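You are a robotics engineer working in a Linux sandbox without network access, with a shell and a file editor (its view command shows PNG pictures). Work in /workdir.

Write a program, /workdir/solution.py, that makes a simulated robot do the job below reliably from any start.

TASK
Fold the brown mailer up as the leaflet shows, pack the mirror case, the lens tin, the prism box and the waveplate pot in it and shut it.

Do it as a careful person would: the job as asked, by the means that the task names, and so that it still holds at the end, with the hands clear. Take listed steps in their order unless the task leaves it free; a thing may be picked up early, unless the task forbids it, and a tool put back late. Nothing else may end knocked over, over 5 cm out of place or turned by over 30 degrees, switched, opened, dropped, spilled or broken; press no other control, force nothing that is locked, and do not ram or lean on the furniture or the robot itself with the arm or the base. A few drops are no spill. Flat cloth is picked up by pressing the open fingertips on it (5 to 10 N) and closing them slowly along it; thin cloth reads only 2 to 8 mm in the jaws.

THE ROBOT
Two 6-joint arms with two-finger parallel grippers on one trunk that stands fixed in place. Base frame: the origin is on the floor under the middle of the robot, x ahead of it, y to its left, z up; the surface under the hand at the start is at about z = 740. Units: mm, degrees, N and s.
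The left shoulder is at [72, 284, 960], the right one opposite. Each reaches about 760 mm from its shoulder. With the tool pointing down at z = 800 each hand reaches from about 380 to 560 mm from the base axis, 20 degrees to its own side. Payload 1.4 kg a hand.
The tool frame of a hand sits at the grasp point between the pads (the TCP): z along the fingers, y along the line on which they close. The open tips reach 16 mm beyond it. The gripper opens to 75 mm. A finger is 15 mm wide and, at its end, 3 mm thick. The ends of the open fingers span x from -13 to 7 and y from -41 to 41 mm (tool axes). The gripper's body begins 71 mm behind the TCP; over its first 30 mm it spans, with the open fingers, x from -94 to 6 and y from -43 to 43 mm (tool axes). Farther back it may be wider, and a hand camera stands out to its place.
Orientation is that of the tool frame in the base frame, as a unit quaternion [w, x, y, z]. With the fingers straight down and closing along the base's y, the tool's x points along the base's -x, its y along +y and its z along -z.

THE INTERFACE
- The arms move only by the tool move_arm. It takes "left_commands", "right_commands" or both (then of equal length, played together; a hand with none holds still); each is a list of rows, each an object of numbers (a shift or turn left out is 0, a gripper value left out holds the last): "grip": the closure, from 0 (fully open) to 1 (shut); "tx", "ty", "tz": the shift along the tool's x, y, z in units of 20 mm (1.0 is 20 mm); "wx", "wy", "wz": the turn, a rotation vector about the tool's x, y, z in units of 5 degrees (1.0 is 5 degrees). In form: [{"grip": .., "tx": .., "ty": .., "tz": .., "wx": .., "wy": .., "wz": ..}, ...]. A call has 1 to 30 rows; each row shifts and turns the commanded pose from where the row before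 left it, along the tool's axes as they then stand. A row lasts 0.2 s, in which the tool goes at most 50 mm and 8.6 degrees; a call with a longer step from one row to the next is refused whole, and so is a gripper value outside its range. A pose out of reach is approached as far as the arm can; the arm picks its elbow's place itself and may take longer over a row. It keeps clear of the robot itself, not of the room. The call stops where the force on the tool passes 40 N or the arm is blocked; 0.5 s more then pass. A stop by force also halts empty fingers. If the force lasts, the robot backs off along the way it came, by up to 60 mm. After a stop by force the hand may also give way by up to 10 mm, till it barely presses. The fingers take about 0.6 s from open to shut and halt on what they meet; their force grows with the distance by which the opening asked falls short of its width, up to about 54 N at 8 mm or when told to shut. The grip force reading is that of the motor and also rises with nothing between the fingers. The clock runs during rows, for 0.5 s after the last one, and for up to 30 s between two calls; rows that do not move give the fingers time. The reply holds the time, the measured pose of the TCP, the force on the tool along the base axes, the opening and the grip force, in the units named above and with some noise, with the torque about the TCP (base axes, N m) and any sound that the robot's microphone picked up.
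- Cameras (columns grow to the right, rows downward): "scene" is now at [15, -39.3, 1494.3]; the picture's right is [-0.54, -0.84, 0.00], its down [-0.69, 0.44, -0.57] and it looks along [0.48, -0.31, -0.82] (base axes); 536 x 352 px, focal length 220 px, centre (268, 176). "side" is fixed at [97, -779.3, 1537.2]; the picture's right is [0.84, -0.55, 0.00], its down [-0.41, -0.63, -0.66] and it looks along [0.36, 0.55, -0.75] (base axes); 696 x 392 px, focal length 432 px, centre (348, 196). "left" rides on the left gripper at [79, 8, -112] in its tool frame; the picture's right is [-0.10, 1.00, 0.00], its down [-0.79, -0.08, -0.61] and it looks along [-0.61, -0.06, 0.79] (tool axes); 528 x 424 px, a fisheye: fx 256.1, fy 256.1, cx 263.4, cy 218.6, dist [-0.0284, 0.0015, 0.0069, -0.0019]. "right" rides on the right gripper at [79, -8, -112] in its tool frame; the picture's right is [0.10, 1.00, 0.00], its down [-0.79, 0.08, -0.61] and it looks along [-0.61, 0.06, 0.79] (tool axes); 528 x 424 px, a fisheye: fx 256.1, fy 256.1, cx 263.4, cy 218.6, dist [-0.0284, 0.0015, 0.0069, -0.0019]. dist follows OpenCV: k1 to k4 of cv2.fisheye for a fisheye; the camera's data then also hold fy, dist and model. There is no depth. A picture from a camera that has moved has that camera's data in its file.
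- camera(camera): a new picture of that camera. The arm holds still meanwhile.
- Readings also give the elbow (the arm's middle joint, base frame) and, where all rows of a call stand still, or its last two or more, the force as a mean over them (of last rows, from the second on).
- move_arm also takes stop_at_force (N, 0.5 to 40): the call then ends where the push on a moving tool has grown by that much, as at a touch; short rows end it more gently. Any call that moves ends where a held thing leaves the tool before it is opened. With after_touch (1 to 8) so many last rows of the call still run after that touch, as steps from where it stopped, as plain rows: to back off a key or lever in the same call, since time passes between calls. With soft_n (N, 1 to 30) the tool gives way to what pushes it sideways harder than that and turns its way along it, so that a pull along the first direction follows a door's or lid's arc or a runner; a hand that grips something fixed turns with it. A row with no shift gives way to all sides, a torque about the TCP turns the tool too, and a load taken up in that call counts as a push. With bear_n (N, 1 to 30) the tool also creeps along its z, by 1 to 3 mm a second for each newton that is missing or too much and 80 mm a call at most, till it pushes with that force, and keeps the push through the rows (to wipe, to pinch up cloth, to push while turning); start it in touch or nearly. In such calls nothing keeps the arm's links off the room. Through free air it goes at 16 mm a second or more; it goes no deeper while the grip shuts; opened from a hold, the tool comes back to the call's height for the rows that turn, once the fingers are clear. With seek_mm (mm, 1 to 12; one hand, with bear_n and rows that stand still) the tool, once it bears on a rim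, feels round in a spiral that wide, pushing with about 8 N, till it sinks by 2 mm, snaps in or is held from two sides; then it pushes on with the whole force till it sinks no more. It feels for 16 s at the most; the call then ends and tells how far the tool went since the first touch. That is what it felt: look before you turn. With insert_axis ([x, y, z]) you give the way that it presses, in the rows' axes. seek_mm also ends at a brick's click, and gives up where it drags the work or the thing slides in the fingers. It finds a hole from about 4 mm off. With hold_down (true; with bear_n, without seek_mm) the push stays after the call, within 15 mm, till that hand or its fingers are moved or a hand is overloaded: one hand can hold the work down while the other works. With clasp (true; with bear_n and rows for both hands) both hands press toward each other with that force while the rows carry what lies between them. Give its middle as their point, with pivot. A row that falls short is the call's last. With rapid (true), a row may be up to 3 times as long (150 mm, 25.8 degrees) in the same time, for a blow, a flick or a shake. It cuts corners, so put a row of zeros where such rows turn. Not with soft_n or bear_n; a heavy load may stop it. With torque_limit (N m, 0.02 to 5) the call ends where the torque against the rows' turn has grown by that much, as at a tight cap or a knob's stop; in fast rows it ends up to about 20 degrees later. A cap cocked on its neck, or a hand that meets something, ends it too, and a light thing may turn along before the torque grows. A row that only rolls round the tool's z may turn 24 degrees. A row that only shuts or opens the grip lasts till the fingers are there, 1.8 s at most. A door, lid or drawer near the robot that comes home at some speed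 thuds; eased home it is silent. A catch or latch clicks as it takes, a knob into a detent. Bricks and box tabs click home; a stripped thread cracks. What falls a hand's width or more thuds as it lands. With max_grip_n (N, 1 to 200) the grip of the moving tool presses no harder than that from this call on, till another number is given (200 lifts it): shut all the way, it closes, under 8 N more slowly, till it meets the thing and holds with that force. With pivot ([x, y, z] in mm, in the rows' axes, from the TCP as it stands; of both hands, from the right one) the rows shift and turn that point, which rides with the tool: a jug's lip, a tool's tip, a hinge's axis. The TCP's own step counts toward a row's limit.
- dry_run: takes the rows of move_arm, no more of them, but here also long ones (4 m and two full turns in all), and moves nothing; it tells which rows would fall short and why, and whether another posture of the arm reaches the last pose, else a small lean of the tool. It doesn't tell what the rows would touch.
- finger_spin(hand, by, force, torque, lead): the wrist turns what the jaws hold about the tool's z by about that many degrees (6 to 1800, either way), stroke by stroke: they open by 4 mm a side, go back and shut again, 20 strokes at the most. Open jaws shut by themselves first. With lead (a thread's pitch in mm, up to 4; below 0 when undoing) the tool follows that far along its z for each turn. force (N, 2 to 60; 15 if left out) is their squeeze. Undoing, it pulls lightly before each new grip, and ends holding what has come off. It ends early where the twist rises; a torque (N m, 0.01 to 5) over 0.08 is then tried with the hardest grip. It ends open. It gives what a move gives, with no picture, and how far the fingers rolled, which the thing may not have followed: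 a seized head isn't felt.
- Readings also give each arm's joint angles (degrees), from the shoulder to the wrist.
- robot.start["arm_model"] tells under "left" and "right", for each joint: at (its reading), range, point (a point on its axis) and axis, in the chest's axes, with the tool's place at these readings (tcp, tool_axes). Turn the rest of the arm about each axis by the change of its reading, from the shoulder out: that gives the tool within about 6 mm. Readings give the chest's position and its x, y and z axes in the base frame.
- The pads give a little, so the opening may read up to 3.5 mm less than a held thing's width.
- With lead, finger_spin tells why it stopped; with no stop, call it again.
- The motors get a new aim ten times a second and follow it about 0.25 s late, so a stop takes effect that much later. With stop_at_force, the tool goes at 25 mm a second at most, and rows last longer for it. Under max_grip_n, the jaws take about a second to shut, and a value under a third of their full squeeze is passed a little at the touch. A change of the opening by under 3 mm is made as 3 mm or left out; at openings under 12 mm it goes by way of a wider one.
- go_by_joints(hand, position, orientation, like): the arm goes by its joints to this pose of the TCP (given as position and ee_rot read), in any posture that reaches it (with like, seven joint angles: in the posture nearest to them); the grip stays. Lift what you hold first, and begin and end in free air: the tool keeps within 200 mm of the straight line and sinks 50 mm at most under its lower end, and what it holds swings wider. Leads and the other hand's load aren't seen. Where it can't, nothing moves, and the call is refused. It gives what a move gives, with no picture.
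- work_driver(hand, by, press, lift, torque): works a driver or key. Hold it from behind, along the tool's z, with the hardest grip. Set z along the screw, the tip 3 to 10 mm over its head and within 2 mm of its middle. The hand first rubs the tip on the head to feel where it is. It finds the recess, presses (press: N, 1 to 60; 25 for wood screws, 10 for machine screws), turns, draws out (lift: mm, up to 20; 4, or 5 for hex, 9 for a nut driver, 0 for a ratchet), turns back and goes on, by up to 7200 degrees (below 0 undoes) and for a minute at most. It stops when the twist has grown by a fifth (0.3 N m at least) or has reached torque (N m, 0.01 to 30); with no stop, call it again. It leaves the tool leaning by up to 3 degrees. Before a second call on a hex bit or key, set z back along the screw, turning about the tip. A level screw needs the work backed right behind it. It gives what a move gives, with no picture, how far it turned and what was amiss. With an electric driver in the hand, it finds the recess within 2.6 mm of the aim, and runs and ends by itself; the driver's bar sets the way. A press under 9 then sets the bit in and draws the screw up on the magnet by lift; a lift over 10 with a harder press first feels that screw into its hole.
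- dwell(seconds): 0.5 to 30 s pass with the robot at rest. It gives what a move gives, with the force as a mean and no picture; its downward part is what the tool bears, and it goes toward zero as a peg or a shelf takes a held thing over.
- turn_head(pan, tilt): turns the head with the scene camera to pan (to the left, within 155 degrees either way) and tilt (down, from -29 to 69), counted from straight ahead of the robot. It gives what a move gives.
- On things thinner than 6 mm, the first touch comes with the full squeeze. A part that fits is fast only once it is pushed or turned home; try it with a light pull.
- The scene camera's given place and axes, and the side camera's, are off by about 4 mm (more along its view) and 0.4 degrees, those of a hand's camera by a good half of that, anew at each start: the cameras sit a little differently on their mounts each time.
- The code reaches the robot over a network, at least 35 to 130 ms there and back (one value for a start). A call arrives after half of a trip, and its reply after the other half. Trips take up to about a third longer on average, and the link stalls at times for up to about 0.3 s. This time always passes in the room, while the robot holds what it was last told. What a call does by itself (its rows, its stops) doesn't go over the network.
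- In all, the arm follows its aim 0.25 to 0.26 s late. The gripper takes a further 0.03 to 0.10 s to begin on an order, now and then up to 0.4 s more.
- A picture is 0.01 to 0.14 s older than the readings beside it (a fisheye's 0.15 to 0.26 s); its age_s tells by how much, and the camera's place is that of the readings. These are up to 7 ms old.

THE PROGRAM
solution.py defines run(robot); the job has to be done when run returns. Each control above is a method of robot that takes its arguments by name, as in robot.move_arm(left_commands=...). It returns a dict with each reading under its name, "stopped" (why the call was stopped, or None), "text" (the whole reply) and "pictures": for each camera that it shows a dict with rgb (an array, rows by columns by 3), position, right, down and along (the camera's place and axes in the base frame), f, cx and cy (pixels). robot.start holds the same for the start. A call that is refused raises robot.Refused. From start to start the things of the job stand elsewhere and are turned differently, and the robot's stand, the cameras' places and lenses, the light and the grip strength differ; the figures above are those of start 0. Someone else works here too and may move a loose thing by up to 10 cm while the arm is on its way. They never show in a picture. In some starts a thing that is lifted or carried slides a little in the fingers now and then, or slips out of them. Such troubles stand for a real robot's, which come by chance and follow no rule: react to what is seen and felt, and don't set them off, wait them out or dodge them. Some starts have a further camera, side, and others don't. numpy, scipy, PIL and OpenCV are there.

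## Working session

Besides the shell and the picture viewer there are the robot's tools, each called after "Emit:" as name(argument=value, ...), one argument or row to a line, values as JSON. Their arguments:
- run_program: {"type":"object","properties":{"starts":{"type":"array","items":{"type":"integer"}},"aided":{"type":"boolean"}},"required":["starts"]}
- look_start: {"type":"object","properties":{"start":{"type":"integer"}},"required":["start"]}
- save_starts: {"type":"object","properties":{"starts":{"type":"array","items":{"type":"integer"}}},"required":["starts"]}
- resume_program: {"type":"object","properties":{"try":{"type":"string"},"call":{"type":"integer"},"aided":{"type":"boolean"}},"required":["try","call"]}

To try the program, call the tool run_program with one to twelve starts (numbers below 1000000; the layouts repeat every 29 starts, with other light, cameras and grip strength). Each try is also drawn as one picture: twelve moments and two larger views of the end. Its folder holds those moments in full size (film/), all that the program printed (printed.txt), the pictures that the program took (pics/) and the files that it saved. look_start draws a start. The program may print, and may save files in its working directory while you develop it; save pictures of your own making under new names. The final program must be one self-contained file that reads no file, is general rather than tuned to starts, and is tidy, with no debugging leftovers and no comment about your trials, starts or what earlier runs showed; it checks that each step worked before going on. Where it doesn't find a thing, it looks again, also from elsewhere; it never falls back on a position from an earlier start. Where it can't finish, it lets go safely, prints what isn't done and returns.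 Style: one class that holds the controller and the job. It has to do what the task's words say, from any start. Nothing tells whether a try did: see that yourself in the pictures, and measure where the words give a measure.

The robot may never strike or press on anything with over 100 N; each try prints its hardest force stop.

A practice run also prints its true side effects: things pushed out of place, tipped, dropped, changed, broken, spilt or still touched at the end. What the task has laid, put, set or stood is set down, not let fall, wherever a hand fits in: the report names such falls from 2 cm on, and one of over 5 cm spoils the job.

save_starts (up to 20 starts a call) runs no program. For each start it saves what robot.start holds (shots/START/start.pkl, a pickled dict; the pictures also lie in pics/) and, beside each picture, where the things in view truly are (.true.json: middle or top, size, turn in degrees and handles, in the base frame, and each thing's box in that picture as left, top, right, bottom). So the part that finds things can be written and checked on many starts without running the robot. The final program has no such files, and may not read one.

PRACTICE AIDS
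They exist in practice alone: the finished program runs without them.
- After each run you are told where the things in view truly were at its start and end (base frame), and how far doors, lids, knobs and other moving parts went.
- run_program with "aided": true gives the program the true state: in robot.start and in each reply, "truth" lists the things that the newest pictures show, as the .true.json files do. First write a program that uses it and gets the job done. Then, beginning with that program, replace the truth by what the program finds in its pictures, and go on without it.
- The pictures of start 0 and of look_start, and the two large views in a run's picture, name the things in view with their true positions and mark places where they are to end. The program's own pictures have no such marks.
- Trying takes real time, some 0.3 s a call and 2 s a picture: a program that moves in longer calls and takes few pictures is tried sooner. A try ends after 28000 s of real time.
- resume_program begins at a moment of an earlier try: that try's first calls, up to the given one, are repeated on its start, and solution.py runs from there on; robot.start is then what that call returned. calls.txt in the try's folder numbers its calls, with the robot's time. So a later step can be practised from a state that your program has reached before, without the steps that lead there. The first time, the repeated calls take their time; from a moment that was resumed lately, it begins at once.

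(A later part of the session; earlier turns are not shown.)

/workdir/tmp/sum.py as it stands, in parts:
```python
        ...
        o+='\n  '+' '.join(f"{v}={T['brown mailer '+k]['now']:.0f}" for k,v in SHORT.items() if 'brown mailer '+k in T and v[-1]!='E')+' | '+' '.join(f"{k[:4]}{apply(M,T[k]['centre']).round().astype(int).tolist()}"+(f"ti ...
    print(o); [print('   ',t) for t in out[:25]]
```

Emit:
run_program(
  starts=[2,3,8,1,12],
  aided=true,
)

```text
start 2: the program ran to its end; ended at 1021 s after 516 calls; force stops 1, the hardest at 40 N; side effects: none; picture: runs/062_start2/film.png
truly, at the start (base frame, mm): brown mailer middle [284.0, -136.0, 741.0], turned -103.0 degrees; mirror case middle [463.0, 261.0, 749.0], turned 135.0 degrees; brown mailer inside top [288.0, -137.0, 743.0], turned -103.0 degrees; lens tin middle [436.0, 147.0, 749.0], turned -37.0 degrees; prism box middle [272.0, -500.0, 749.0], turned 2.0 degrees; waveplate pot middle [523.0, -392.0, 749.0], turned -74.0 degrees; brown mailer right back ear middle [347.0, -290.0, 741.0], turned to 0.0 degrees (shut 90.0, open 0.0); brown mailer right outer wall middle [252.0, -272.0, 741.0], turned to 0.0 degrees (shut 90.0, open 0.0); brown mailer right wall top middle [244.0, -306.0, 741.0], turned to 0.0 degrees (shut 90.0, open 0.0); brown mailer back wall middle [380.0, -159.0, 741.0], turned to -0.0 degrees (shut 90.0, open 0.0); brown mailer right inner wall middle [236.0, -340.0, 741.0], turned to 0.0 degrees (shut 90.0, open 0.0); brown mailer right lid wing middle [447.0, -299.0, 741.0], turned to 0.0 degrees (shut 90.0, open 0.0); brown mailer right front ear middle [159.0, -245.0, 741.0], turned to -0.0 degrees (shut 90.0, open 0.0); brown mailer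 lid middle [473.0, -181.0, 741.0], turned to 0.0 degrees (shut 90.0, open 0.0); brown mailer front wall middle [189.0, -113.0, 741.0], turned to 0.0 degrees (shut 90.0, open 0.0); brown mailer left back ear middle [409.0, -27.0, 741.0], turned to 0.0 degrees (shut 90.0, open 0.0)
truly, at the end (base frame, mm): brown mailer middle [382.0, 1.0, 741.0], turned -89.0 degrees; mirror case middle [457.0, 401.0, 749.0], turned -166.0 degrees; brown mailer inside top [386.0, 1.0, 743.0], turned -89.0 degrees; lens tin middle [536.0, 269.0, 749.0], turned -17.0 degrees; prism box middle [277.0, -492.0, 749.0], turned 2.0 degrees; waveplate pot middle [523.0, -392.0, 749.0], turned -74.0 degrees; brown mailer right wall top middle [383.0, -104.0, 805.0], turned to 80.4 degrees (shut 90.0, open 0.0); brown mailer left wall top middle [381.0, 106.0, 805.0], turned to 81.1 degrees (shut 90.0, open 0.0); brown mailer right outer wall middle [383.0, -108.0, 773.0], turned to 89.6 degrees (shut 90.0, open 0.0); brown mailer left outer wall middle [380.0, 109.0, 773.0], turned to 89.6 degrees (shut 90.0, open 0.0); brown mailer right lid wing middle [447.0, -90.0, 875.0], turned to 102.8 degrees (shut 90.0, open 0.0); brown mailer left lid wing middle [445.0, 93.0, 875.0], turned to 102.7 degrees (shut 90.0, open 0.0); brown mailer right inner wall middle [383.0, -100.0, 775.0], turned to 98.9 degrees (shut 90.0, open 0.0)
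truly, parts that move: brown mailer right back ear turns from 90 (shut) to 0 (open) degrees: 0 at the start, -25.3 to 148.8 on the way, 89.6 at the end; brown mailer right outer wall turns from 90 (shut) to 0 (open) degrees: 0 at the start, 0 to 90 on the way, 89.6 at the end; brown mailer right wall top turns from 90 (shut) to 0 (open) degrees: 0 at the start, -1 to 98.2 on the way, 80.4 at the end; brown mailer back wall turns from 90 (shut) to 0 (open) degrees: -0 at the start, -0 to 146.6 on the way, 89.2 at the end; brown mailer right inner wall turns from 90 (shut) to 0 (open) degrees: 0 at the start, -1.1 to 111 on the way, 98.9 at the end; brown mailer right lid wing turns from 90 (shut) to 0 (open) degrees: 0 at the start, -0.7 to 172 on the way, 102.8 at the end; brown mailer right front ear turns from 90 (shut) to 0 (open) degrees: -0 at the start, -20.5 to 150.7 on the way, 89.6 at the end; brown mailer lid turns from 90 (shut) to 0 (open) degrees: 0 at the start, -37 to 1.2 on the way, -16.1 at the end
Trying to raise the right side: stopped in row 3 (right hand): the force on the tool passed its limit at 40 N (the readings are from after the stop); the commanded pose is now the measured one
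Trying to pack the prism box: a pose is out of reach
Trying to pack the prism box: a pose is out of reach
Trying to pack the prism box: a pose is out of reach
Trying to pack the prism box: a pose is out of reach
ABORT #514 RuntimeError('could not pack the prism box') go:1802

start 3: the program ran to its end; ended at 475 s after 238 calls; force stops 0; side effects: none; picture: runs/062_start3/film.png
truly, at the start (base frame, mm): brown mailer middle [418.0, -189.0, 741.0], turned -72.0 degrees; mirror case middle [323.0, 125.0, 749.0], turned 155.0 degrees; brown mailer inside top [421.0, -188.0, 743.0], turned -72.0 degrees; lens tin middle [499.0, 149.0, 749.0], turned 101.0 degrees; prism box middle [352.0, -511.0, 749.0], turned -78.0 degrees; waveplate pot middle [661.0, -354.0, 749.0], turned 134.0 degrees; brown mailer left inner wall middle [354.0, 10.0, 741.0], turned to 0.0 degrees (shut 90.0, open 0.0); brown mailer left wall top middle [365.0, -22.0, 741.0], turned to 0.0 degrees (shut 90.0, open 0.0); brown mailer left front ear middle [284.0, -90.0, 741.0], turned to -0.0 degrees (shut 90.0, open 0.0); brown mailer left outer wall middle [375.0, -56.0, 741.0], turned to 0.0 degrees (shut 90.0, open 0.0); brown mailer front wall middle [324.0, -219.0, 741.0], turned to 0.0 degrees (shut 90.0, open 0.0); brown mailer right front ear middle [366.0, -347.0, 741.0], turned to -0.0 degrees (shut 90.0, open 0.0); brown mailer left back ear middle [469.0, -31.0, 741.0], turned to 0.0 degrees (shut 90.0, open 0.0); brown mailer right outer wall middle [460.0, -322.0, 741.0], turned to 0.0 degrees (shut 90.0, open 0.0); brown mailer right wall top middle [471.0, -356.0, 741.0], turned to 0.0 degrees (shut 90.0, open 0.0); brown mailer right inner wall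 middle [481.0, -388.0, 741.0], turned to 0.0 degrees (shut 90.0, open 0.0)
truly, at the end (base frame, mm): brown mailer middle [387.0, 10.0, 741.0], turned -28.0 degrees; mirror case middle [378.0, 433.0, 749.0], turned -156.0 degrees; brown mailer inside top [389.0, 13.0, 743.0], turned -28.0 degrees; lens tin middle [476.0, 410.0, 749.0], turned 136.0 degrees; prism box middle [352.0, -511.0, 749.0], turned -78.0 degrees; waveplate pot middle [661.0, -354.0, 749.0], turned 134.0 degrees; brown mailer left lid wing middle [325.0, 149.0, 868.0], turned to 0.1 degrees (shut 90.0, open 0.0); brown mailer left back ear middle [305.0, 141.0, 770.0], turned to -8.9 degrees (shut 90.0, open 0.0); brown mailer tuck flap middle [440.0, 109.0, 957.0], turned to -0.4 degrees (shut 90.0, open 0.0); brown mailer left inner wall middle [203.0, 109.0, 742.0], turned to -0.8 degrees (shut 90.0, open 0.0); brown mailer lid middle [431.0, 92.0, 867.0], turned to 0.4 degrees (shut 90.0, open 0.0); brown mailer left wall top middle [233.0, 92.0, 742.0], turned to -0.6 degrees (shut 90.0, open 0.0)
truly, parts that move: brown mailer left inner wall turns from 90 (shut) to 0 (open) degrees: 0 at the start, -1.5 to 0 on the way, -0.8 at the end; brown mailer left wall top turns from 90 (shut) to 0 (open) degrees: 0 at the start, -1.6 to 0 on the way, -0.6 at the end; brown mailer left front ear turns from 90 (shut) to 0 (open) degrees: -0 at the start, -23 to 0.2 on the way, -9.9 at the end; brown mailer left outer wall turns from 90 (shut) to 0 (open) degrees: 0 at the start, 0 to 0.5 on the way, 0.5 at the end; brown mailer front wall turns from 90 (shut) to 0 (open) degrees: 0 at the start, -0.1 to 144.7 on the way, 86.3 at the end; brown mailer right front ear turns from 90 (shut)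 to 0 (open) degrees: -0 at the start, -23 to 0.1 on the way, -9.9 at the end; brown mailer left back ear turns from 90 (shut) to 0 (open) degrees: 0 at the start, -21.5 to 0.1 on the way, -8.9 at the end; brown mailer right outer wall turns from 90 (shut) to 0 (open) degrees: 0 at the start, 0 to 0.5 on the way, 0 at the end
Trying to fold the right ears in: a pose is out of reach
Trying to fold the right ears in: a pose is out of reach
Trying to fold the right ears in: a pose is out of reach
Trying to fold the right ears in: a pose is out of reach
ABORT #236 RuntimeError('could not fold the right ears in') go:1802

start 8: the program ran to its end; ended at 291 s after 163 calls; force stops 0; side effects: none; picture: runs/062_start8/film.png
truly, at the start (base frame, mm): brown mailer middle [291.0, -105.0, 741.0], turned -57.0 degrees; mirror case middle [245.0, 230.0, 749.0], turned -118.0 degrees; brown mailer inside top [294.0, -103.0, 743.0], turned -57.0 degrees; lens tin middle [394.0, 190.0, 749.0], turned 110.0 degrees; prism box middle [192.0, -333.0, 749.0], turned -9.0 degrees; waveplate pot middle [306.0, -447.0, 749.0], turned 104.0 degrees; brown mailer left back ear middle [299.0, 61.0, 741.0], turned to 0.0 degrees (shut 90.0, open 0.0); brown mailer right front ear middle [282.0, -271.0, 741.0], turned to -0.0 degrees (shut 90.0, open 0.0); brown mailer left outer wall middle [215.0, 13.0, 741.0], turned to 0.0 degrees (shut 90.0, open 0.0); brown mailer right outer wall middle [366.0, -223.0, 741.0], turned to 0.0 degrees (shut 90.0, open 0.0); brown mailer left wall top middle [196.0, 42.0, 741.0], turned to 0.0 degrees (shut 90.0, open 0.0); brown mailer right wall top middle [385.0, -252.0, 741.0], turned to 0.0 degrees (shut 90.0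, open 0.0); brown mailer left inner wall middle [177.0, 71.0, 741.0], turned to 0.0 degrees (shut 90.0, open 0.0); brown mailer right inner wall middle [404.0, -281.0, 741.0], turned to 0.0 degrees (shut 90.0, open 0.0); brown mailer left lid wing middle [390.0, 103.0, 741.0], turned to 0.0 degrees (shut 90.0, open 0.0); brown mailer back wall middle [373.0, -52.0, 741.0], turned to -0.0 degrees (shut 90.0, open 0.0)
truly, at the end (base frame, mm): brown mailer middle [291.0, -105.0, 741.0], turned -57.0 degrees; mirror case middle [245.0, 230.0, 749.0], turned -118.0 degrees; brown mailer inside top [294.0, -103.0, 743.0], turned -57.0 degrees; lens tin middle [394.0, 190.0, 749.0], turned 110.0 degrees; prism box middle [192.0, -333.0, 749.0], turned -9.0 degrees; waveplate pot middle [306.0, -447.0, 749.0], turned 104.0 degrees; brown mailer right front ear middle [282.0, -271.0, 741.0], turned to -0.0 degrees (shut 90.0, open 0.0); brown mailer right inner wall middle [404.0, -281.0, 741.0], turned to 0.0 degrees (shut 90.0, open 0.0); brown mailer right wall top middle [385.0, -252.0, 741.0], turned to 0.0 degrees (shut 90.0, open 0.0); brown mailer right outer wall middle [366.0, -223.0, 741.0], turned to 0.0 degrees (shut 90.0, open 0.0); brown mailer front wall middle [208.0, -158.0, 741.0], turned to 0.0 degrees (shut 90.0, open 0.0); brown mailer right back ear middle [445.0, -166.0, 741.0], turned to 0.0 degrees (shut 90.0, open 0.0)
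truly, parts that move: brown mailer left back ear turns from 90 (shut) to 0 (open) degrees: 0 at the start, 0 to 0 on the way, 0 at the end; brown mailer right front ear turns from 90 (shut) to 0 (open) degrees: -0 at the start, -0 to -0 on the way, -0 at the end; brown mailer left outer wall turns from 90 (shut) to 0 (open) degrees: 0 at the start, 0 to 0 on the way, 0 at the end; brown mailer right outer wall turns from 90 (shut) to 0 (open) degrees: 0 at the start, 0 to 0 on the way, 0 at the end; brown mailer left wall top turns from 90 (shut) to 0 (open) degrees: 0 at the start, 0 to 0 on the way, 0 at the end; brown mailer right wall top turns from 90 (shut) to 0 (open) degrees: 0 at the start, 0 to 0 on the way, 0 at the end; brown mailer left inner wall turns from 90 (shut) to 0 (open) degrees: 0 at the start, 0 to 0 on the way, 0 at the end; brown mailer right inner wall turns from 90 (shut) to 0 (open) degrees: 0 at the start, 0 to 0 on the way, 0 at the end
Trying to clear the table: a pose is out of reach
Trying to clear the table: a pose is out of reach
Trying to clear the table: a pose is out of reach
Trying to clear the table: a pose is out of reach
ABORT #161 RuntimeError('could not clear the table') go:1802

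start 1: the program ran to its end; ended at 494 s after 251 calls; force stops 0; side effects: none; picture: runs/062_start1/film.png
truly, at the start (base frame, mm): brown mailer middle [347.0, 71.0, 741.0], turned -144.0 degrees; mirror case middle [359.0, 414.0, 749.0], turned -21.0 degrees; brown mailer inside top [349.0, 68.0, 743.0], turned -144.0 degrees; lens tin middle [439.0, 345.0, 749.0], turned -77.0 degrees; prism box middle [283.0, -267.0, 749.0], turned 44.0 degrees; waveplate pot middle [377.0, -278.0, 749.0], turned -108.0 degrees; brown mailer right back ear middle [294.0, -86.0, 741.0], turned to 0.0 degrees (shut 90.0, open 0.0); brown mailer right lid wing middle [363.0, -159.0, 741.0], turned to 0.0 degrees (shut 90.0, open 0.0); brown mailer back wall middle [404.0, -9.0, 741.0], turned to -0.0 degrees (shut 90.0, open 0.0); brown mailer right outer wall middle [233.0, -11.0, 741.0], turned to 0.0 degrees (shut 90.0, open 0.0); brown mailer lid middle [460.0, -87.0, 741.0], turned to 0.0 degrees (shut 90.0, open 0.0); brown mailer right wall top middle [205.0, -31.0, 741.0], turned to 0.0 degrees (shut 90.0, open 0.0); brown mailer right inner wall middle [177.0, -51.0, 741.0], turned to 0.0 degrees (shut 90.0, open 0.0); brown mailer left front ear middle [400.0, 228.0, 741.0], turned to -0.0 degrees (shut 90.0, open 0.0); brown mailer tuck flap middle [514.0, -162.0, 741.0], turned to -0.0 degrees (shut 90.0, open 0.0); brown mailer front wall middle [290.0, 150.0, 741.0], turned to 0.0 degrees (shut 90.0, open 0.0)
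truly, at the end (base frame, mm): brown mailer middle [389.0, -12.0, 741.0], turned -150.0 degrees; mirror case middle [359.0, 414.0, 749.0], turned -21.0 degrees; brown mailer inside top [391.0, -15.0, 743.0], turned -150.0 degrees; lens tin middle [457.0, 401.0, 749.0], turned -68.0 degrees; prism box middle [349.0, -489.0, 749.0], turned -33.0 degrees; waveplate pot middle [422.0, -427.0, 749.0], turned -132.0 degrees; brown mailer right lid wing middle [332.0, -155.0, 868.0], turned to 0.1 degrees (shut 90.0, open 0.0); brown mailer right back ear middle [311.0, -145.0, 770.0], turned to -6.9 degrees (shut 90.0, open 0.0); brown mailer tuck flap middle [447.0, -113.0, 956.0], turned to -0.4 degrees (shut 90.0, open 0.0); brown mailer right inner wall middle [208.0, -116.0, 742.0], turned to -0.1 degrees (shut 90.0, open 0.0); brown mailer lid middle [437.0, -95.0, 866.0], turned to 0.4 degrees (shut 90.0, open 0.0); brown mailer right wall top middle [238.0, -98.0, 742.0], turned to 0.0 degrees (shut 90.0, open 0.0)
truly, parts that move: brown mailer right back ear turns from 90 (shut) to 0 (open) degrees: 0 at the start, -18.8 to 0.1 on the way, -6.9 at the end; brown mailer right lid wing turns from 90 (shut) to 0 (open) degrees: 0 at the start, 0 to 0.1 on the way, 0.1 at the end; brown mailer back wall turns from 90 (shut) to 0 (open) degrees: -0 at the start, -0 to 144.3 on the way, 76.6 at the end; brown mailer right outer wall turns from 90 (shut) to 0 (open) degrees: 0 at the start, 0 to 0.8 on the way, 0.1 at the end; brown mailer lid turns from 90 (shut) to 0 (open) degrees: 0 at the start, -5.3 to 0.5 on the way, 0.4 at the end; brown mailer right wall top turns from 90 (shut) to 0 (open) degrees: 0 at the start, -1.2 to 0 on the way, 0 at the end; brown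 mailer right inner wall turns from 90 (shut) to 0 (open) degrees: 0 at the start, -1.2 to 0 on the way, -0.1 at the end; brown mailer left front ear turns from 90 (shut) to 0 (open) degrees: -0 at the start, -25.2 to 0.1 on the way, -11.2 at the end
Trying to fold the left ears in: a pose is out of reach
Trying to fold the left ears in: a pose is out of reach
Trying to fold the left ears in: a pose is out of reach
Trying to fold the left ears in: a pose is out of reach
ABORT #249 RuntimeError('could not fold the left ears in') go:1802

start 12: the program ran to its end; ended at 1017 s after 494 calls; force stops 0; side effects: none; picture: runs/062_start12/film.png
truly, at the start (base frame, mm): brown mailer middle [439.0, 67.0, 741.0], turned -72.0 degrees; mirror case middle [642.0, 506.0, 749.0], turned 175.0 degrees; brown mailer inside top [443.0, 68.0, 743.0], turned -72.0 degrees; lens tin middle [539.0, 325.0, 749.0], turned 98.0 degrees; prism box middle [532.0, -349.0, 749.0], turned 117.0 degrees; waveplate pot middle [330.0, -178.0, 749.0], turned -56.0 degrees; brown mailer right front ear middle [390.0, -92.0, 741.0], turned to -0.0 degrees (shut 90.0, open 0.0); brown mailer front wall middle [346.0, 36.0, 741.0], turned to 0.0 degrees (shut 90.0, open 0.0); brown mailer right outer wall middle [483.0, -66.0, 741.0], turned to 0.0 degrees (shut 90.0, open 0.0); brown mailer right wall top middle [494.0, -99.0, 741.0], turned to 0.0 degrees (shut 90.0, open 0.0); brown mailer left front ear middle [305.0, 165.0, 741.0], turned to -0.0 degrees (shut 90.0, open 0.0); brown mailer left inner wall middle [374.0, 265.0, 741.0], turned to 0.0 degrees (shut 90.0, open 0.0); brown mailer right inner wall middle [505.0, -132.0, 741.0], turned to 0.0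 degrees (shut 90.0, open 0.0); brown mailer left wall top middle [384.0, 233.0, 741.0], turned to 0.0 degrees (shut 90.0, open 0.0); brown mailer left outer wall middle [395.0, 200.0, 741.0], turned to 0.0 degrees (shut 90.0, open 0.0); brown mailer right back ear middle [573.0, -31.0, 741.0], turned to 0.0 degrees (shut 90.0, open 0.0)
truly, at the end (base frame, mm): brown mailer middle [380.0, -1.0, 741.0], turned -89.0 degrees; mirror case middle [353.0, -35.0, 752.0], turned -180.0 degrees; brown mailer inside top [384.0, -1.0, 743.0], turned -89.0 degrees; lens tin middle [347.0, 30.0, 752.0], turned 97.0 degrees; prism box middle [401.0, 25.0, 752.0], turned -179.0 degrees; waveplate pot middle [413.0, -25.0, 752.0], turned -78.0 degrees; brown mailer left wall top middle [379.0, 104.0, 805.0], turned to 82.4 degrees (shut 90.0, open 0.0); brown mailer right wall top middle [381.0, -106.0, 805.0], turned to 83.0 degrees (shut 90.0, open 0.0); brown mailer left front ear middle [342.0, 104.0, 772.0], turned to 89.6 degrees (shut 90.0, open 0.0); brown mailer right front ear middle [345.0, -107.0, 772.0], turned to 89.6 degrees (shut 90.0, open 0.0); brown mailer left outer wall middle [379.0, 108.0, 773.0], turned to 89.6 degrees (shut 90.0, open 0.0); brown mailer right outer wall middle [382.0, -109.0, 773.0], turned to 89.6 degrees (shut 90.0, open 0.0); brown mailer left inner wall middle [379.0, 100.0, 774.0], turned to 96.9 degrees (shut 90.0, open 0.0); brown mailer right inner wall middle [381.0, -102.0, 774.0], turned to 96.3 degrees (shut 90.0, open 0.0)
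truly, parts that move: brown mailer right front ear turns from 90 (shut) to 0 (open) degrees: -0 at the start, -19.2 to 152.2 on the way, 89.6 at the end; brown mailer front wall turns from 90 (shut) to 0 (open) degrees: 0 at the start, 0 to 143.3 on the way, 89.5 at the end; brown mailer right outer wall turns from 90 (shut) to 0 (open) degrees: 0 at the start, 0 to 90.4 on the way, 89.6 at the end; brown mailer right wall top turns from 90 (shut) to 0 (open) degrees: 0 at the start, 0 to 98 on the way, 83 at the end; brown mailer left front ear turns from 90 (shut) to 0 (open) degrees: -0 at the start, -19.2 to 152.2 on the way, 89.6 at the end; brown mailer left inner wall turns from 90 (shut) to 0 (open) degrees: 0 at the start, -1.5 to 103.6 on the way, 96.9 at the end; brown mailer right inner wall turns from 90 (shut) to 0 (open) degrees: 0 at the start, 0 to 108.5 on the way, 96.3 at the end; brown mailer left wall top turns from 90 (shut) to 0 (open) degrees: 0 at the start, -1.6 to 98.2 on the way, 82.4 at the end
DONE 494
```

```bash
cd /workdir; sed -i 's/for t in out\[:25\]/for t in out[:12]/' tmp/sum.py; python3 tmp/sum.py 062; grep -h "inside" runs/062_start12/notes.txt | cut -c1-110
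```

```text
== 062_start1 t=493 calls 251 done 6
  FW=87 BW=77 LID=0 TK=-0 LO=0 LT=-0 LI=0 RO=0 RT=0 RI=-0 LW=0 RW=0 | pris[273, 393, 9] wave[179, 376, 9] mirr[-187, -384, 9] lens[-265, -324, 9]
    >> 194 right hand out of reach, row 4 (row 4: the arm would meet the robot's body; short by 4.0 mm and 1.0 degrees)
    MISHAP fold the left ears in: a pose is out of reach #194 d=0,1,-0
    RETRY fold the left ears in #204
    >> 209 right hand out of reach, row 5 (row 5: the arm would meet the robot's body; short by 13.0 mm and 2.0 degrees)
    MISHAP fold the left ears in: a pose is out of reach #209 d=-0,2,-0
    RETRY fold the left ears in #219
    >> 224 right hand out of reach, row 5 (row 5: the arm would meet the robot's body; short by 12.0 mm and 2.0 degrees)
    MISHAP fold the left ears in: a pose is out of reach #224 d=-1,-1,0
    RETRY fold the left ears in #234
    >> 239 right hand out of reach, row 5 (row 5: the arm would meet the robot's body; short by 9.0 mm and 1.0 degrees)
    MISHAP fold the left ears in: a pose is out of reach #239 d=-0,-2,0
    RETRY fold the left ears in #249
== 062_start2 t=1018 calls 516 done 16
  FW=90 BW=89 LID=-16 TK=56 LO=90 LT=81 LI=98 RO=90 RT=80 RI=99 LW=103 RW=103 | pris[491, -114, 9] wave[395, 134, 9] mirr[-399, 82, 9] lens[-265, 159, 9]
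    >> 238 stopped in row 3 (right hand): the force on the tool passed its limit at 40 N 
    MISHAP raise the right side: stopped in row 3 (right hand): the force on the tool passed its limit at 40 N (the readings are from after the stop); the commanded pose is n
    RETRY raise the right side #248
    >> 379 right hand out of reach, row 3 (row 3: the arm would meet the robot's body; short by 16.0 mm and 0.0 degrees)
    MISHAP pack the prism box: a pose is out of reach #379 d=-0,2,-0
    RETRY pack the prism box #403
    >> 416 right hand out of reach, row 3 (row 3: the arm would meet the robot's body; short by 17.0 mm and 0.0 degrees)
    MISHAP pack the prism box: a pose is out of reach #416 d=-0,1,-1
    RETRY pack the prism box #440
    >> 453 right hand out of reach, row 3 (row 3: the arm would meet the robot's body; short by 19.0 mm and 0.0 degrees)
    MISHAP pack the prism box: a pose is out of reach #453 d=-0,1,-1
    RETRY pack the prism box #477
== 062_start3 t=474 calls 238 done 6
  FW=86 BW=78 LID=0 TK=-0 LO=0 LT=-1 LI=-1 RO=0 RT=0 RI=0 LW=0 RW=0 | pris[214, -476, 9] wave[413, -193, 9] mirr[-207, 369, 9] lens[-109, 395, 9]
    no view left
    >> 177 left hand out of reach, row 4 (row 4: the arm would meet the robot's body; short by 9.0 mm and 1.0 degrees)
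    MISHAP fold the right ears in: a pose is out of reach #177 d=0,-1,0
    RETRY fold the right ears in #188
    >> 194 left hand out of reach, row 4 (row 4: the arm would meet the robot's body; short by 11.0 mm and 2.0 degrees)
    MISHAP fold the right ears in: a pose is out of reach #194 d=1,-1,-0
    RETRY fold the right ears in #205
    >> 210 left hand out of reach, row 4 (row 4: the arm would meet the robot's body; short by 9.0 mm and 1.0 degrees)
    MISHAP fold the right ears in: a pose is out of reach #210 d=1,-2,-0
    RETRY fold the right ears in #221
    >> 226 left hand out of reach, row 4 (row 4: the arm would meet the robot's body; short by 7.0 mm and 1.0 degrees)
    MISHAP fold the right ears in: a pose is out of reach #226 d=1,-2,-0
== 062_start8 t=290 calls 163 done 1
  FW=0 BW=-0 LID=-0 TK=-0 LO=0 LT=0 LI=0 RO=0 RT=0 RI=0 LW=0 RW=0 | pris[137, -207, 9] wave[295, -174, 9] mirr[-306, 144, 9] lens[-191, 247, 9]
    >> 52 left hand out of reach, row 2 (row 2: the arm would meet the robot's body; short by 10.0 mm and 0.0 degrees)
    MISHAP clear the table: a pose is out of reach #52 d=-0,0,-0
    RETRY clear the table #62
    >> 85 left hand out of reach, row 2 (row 2: the arm would meet the robot's body; short by 10.0 mm and 0.0 degrees)
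    MISHAP clear the table: a pose is out of reach #85 d=-0,0,-0
    RETRY clear the table #95
    things {'pris': 0.52} #101 d=-0,0,-0
    >> 118 left hand out of reach, row 2 (row 2: the arm would meet the robot's body; short by 10.0 mm and 0.0 degrees)
    MISHAP clear the table: a pose is out of reach #118 d=-0,0,-0
    RETRY clear the table #128
    things {'pris': 0.52} #134 d=-0,0,-0
    >> 151 left hand out of reach, row 2 (row 2: the arm would meet the robot's body; short by 10.0 mm and 0.0 degrees)
== 062_start12 t=1017 calls 494 done 21
  FW=90 BW=91 LID=91 TK=88 LO=90 LT=82 LI=97 RO=90 RT=83 RI=96 LW=103 RW=99 | pris[-26, 21, 12] wave[25, 33, 12] mirr[34, -28, 12] lens[-32, -32, 12]
    things {'wave': 0.81, 'pris': 0.78, 'mirr': 0.74, 'lens': 0.61} #33 d=0,-0,0
    things {'wave': 0.86, 'pris': 0.78, 'mirr': 0.74, 'lens': 0.63} #51 d=0,-0,0
    fit 0.81 w1538/1559 LID~-0(0) #303 d=-1,6,-1 FW=89
    fit 0.75 w2071/2077 LID~-3(-1) #316 d=-0,11,2
    RETRY fold the left wing #324
    fit 0.77 w2332/2378 LID~-3(-1) #328 d=1,8,0
    things {'lens': 0.66, 'mirr': 0.52, 'pris': 0.5, 'wave': 0.4} #438 d=1,4,1
    things {'lens': 0.67, 'pris': 0.46, 'mirr': 0.51, 'wave': 0.4} #443 d=-0,1,-0
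    things {'mirr': 0.53, 'pris': 0.48, 'lens': 0.42, 'wave': 0.32} #467 d=-1,5,-0
inside prism box 0.80 #376 d=-0,3,-1 true-est [-1.8 2.8] z752 yaw -180 tilt 0
inside waveplate pot 0.38 #376 d=-0,3,-1 true-est [22.5 -422.7] z749 yaw -96 tilt 0
inside mirror case 0.37 #376 d=-0,3,-1 true-est [123.1 576.7] z749 yaw -153 tilt 0
inside lens tin 0.45 #376 d=-0,3,-1 true-est [92.5 391.5] z749 yaw 111 tilt 0
inside prism box 0.70 #405 d=-0,1,-1 true-est [-1 2] z752 yaw -180 tilt 0
inside waveplate pot 0.62 #405 d=-0,1,-1 true-est [0.4 1.1] z752 yaw -80 tilt 0
inside mirror case 0.37 #405 d=-0,1,-1 true-est [51.5 529.1] z749 yaw -153 tilt 0
inside lens tin 0.54 #405 d=-0,1,-1 true-est [76.8 440.6] z749 yaw 111 tilt 0
inside prism box 0.69 #434 d=1,4,1 RW=99 true-est [-0.4 1.8] z752 yaw -179 tilt 0
inside waveplate pot 0.60 #434 d=1,4,1 true-est [1.2 1.7] z752 yaw -78 tilt 0
inside mirror case 0.52 #434 d=1,4,1 true-est [-1.4 1.5] z752 yaw -180 tilt 0
inside lens tin 0.52 #434 d=1,4,1 true-est [75.1 441 ] z749 yaw 111 tilt 0
inside prism box 0.64 #463 d=-1,5,0 true-est [-1.5 1.5] z752 yaw -179 tilt 0
inside waveplate pot 0.60 #463 d=-1,5,0 true-est [1.5 1.3] z752 yaw -78 tilt 0
inside mirror case 0.48 #463 d=-1,5,0 true-est [-1.3 1 ] z752 yaw -180 tilt 0
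inside lens tin 0.53 #463 d=-1,5,0 true-est [-65.1 56.2] z752 yaw 97 tilt 0
```

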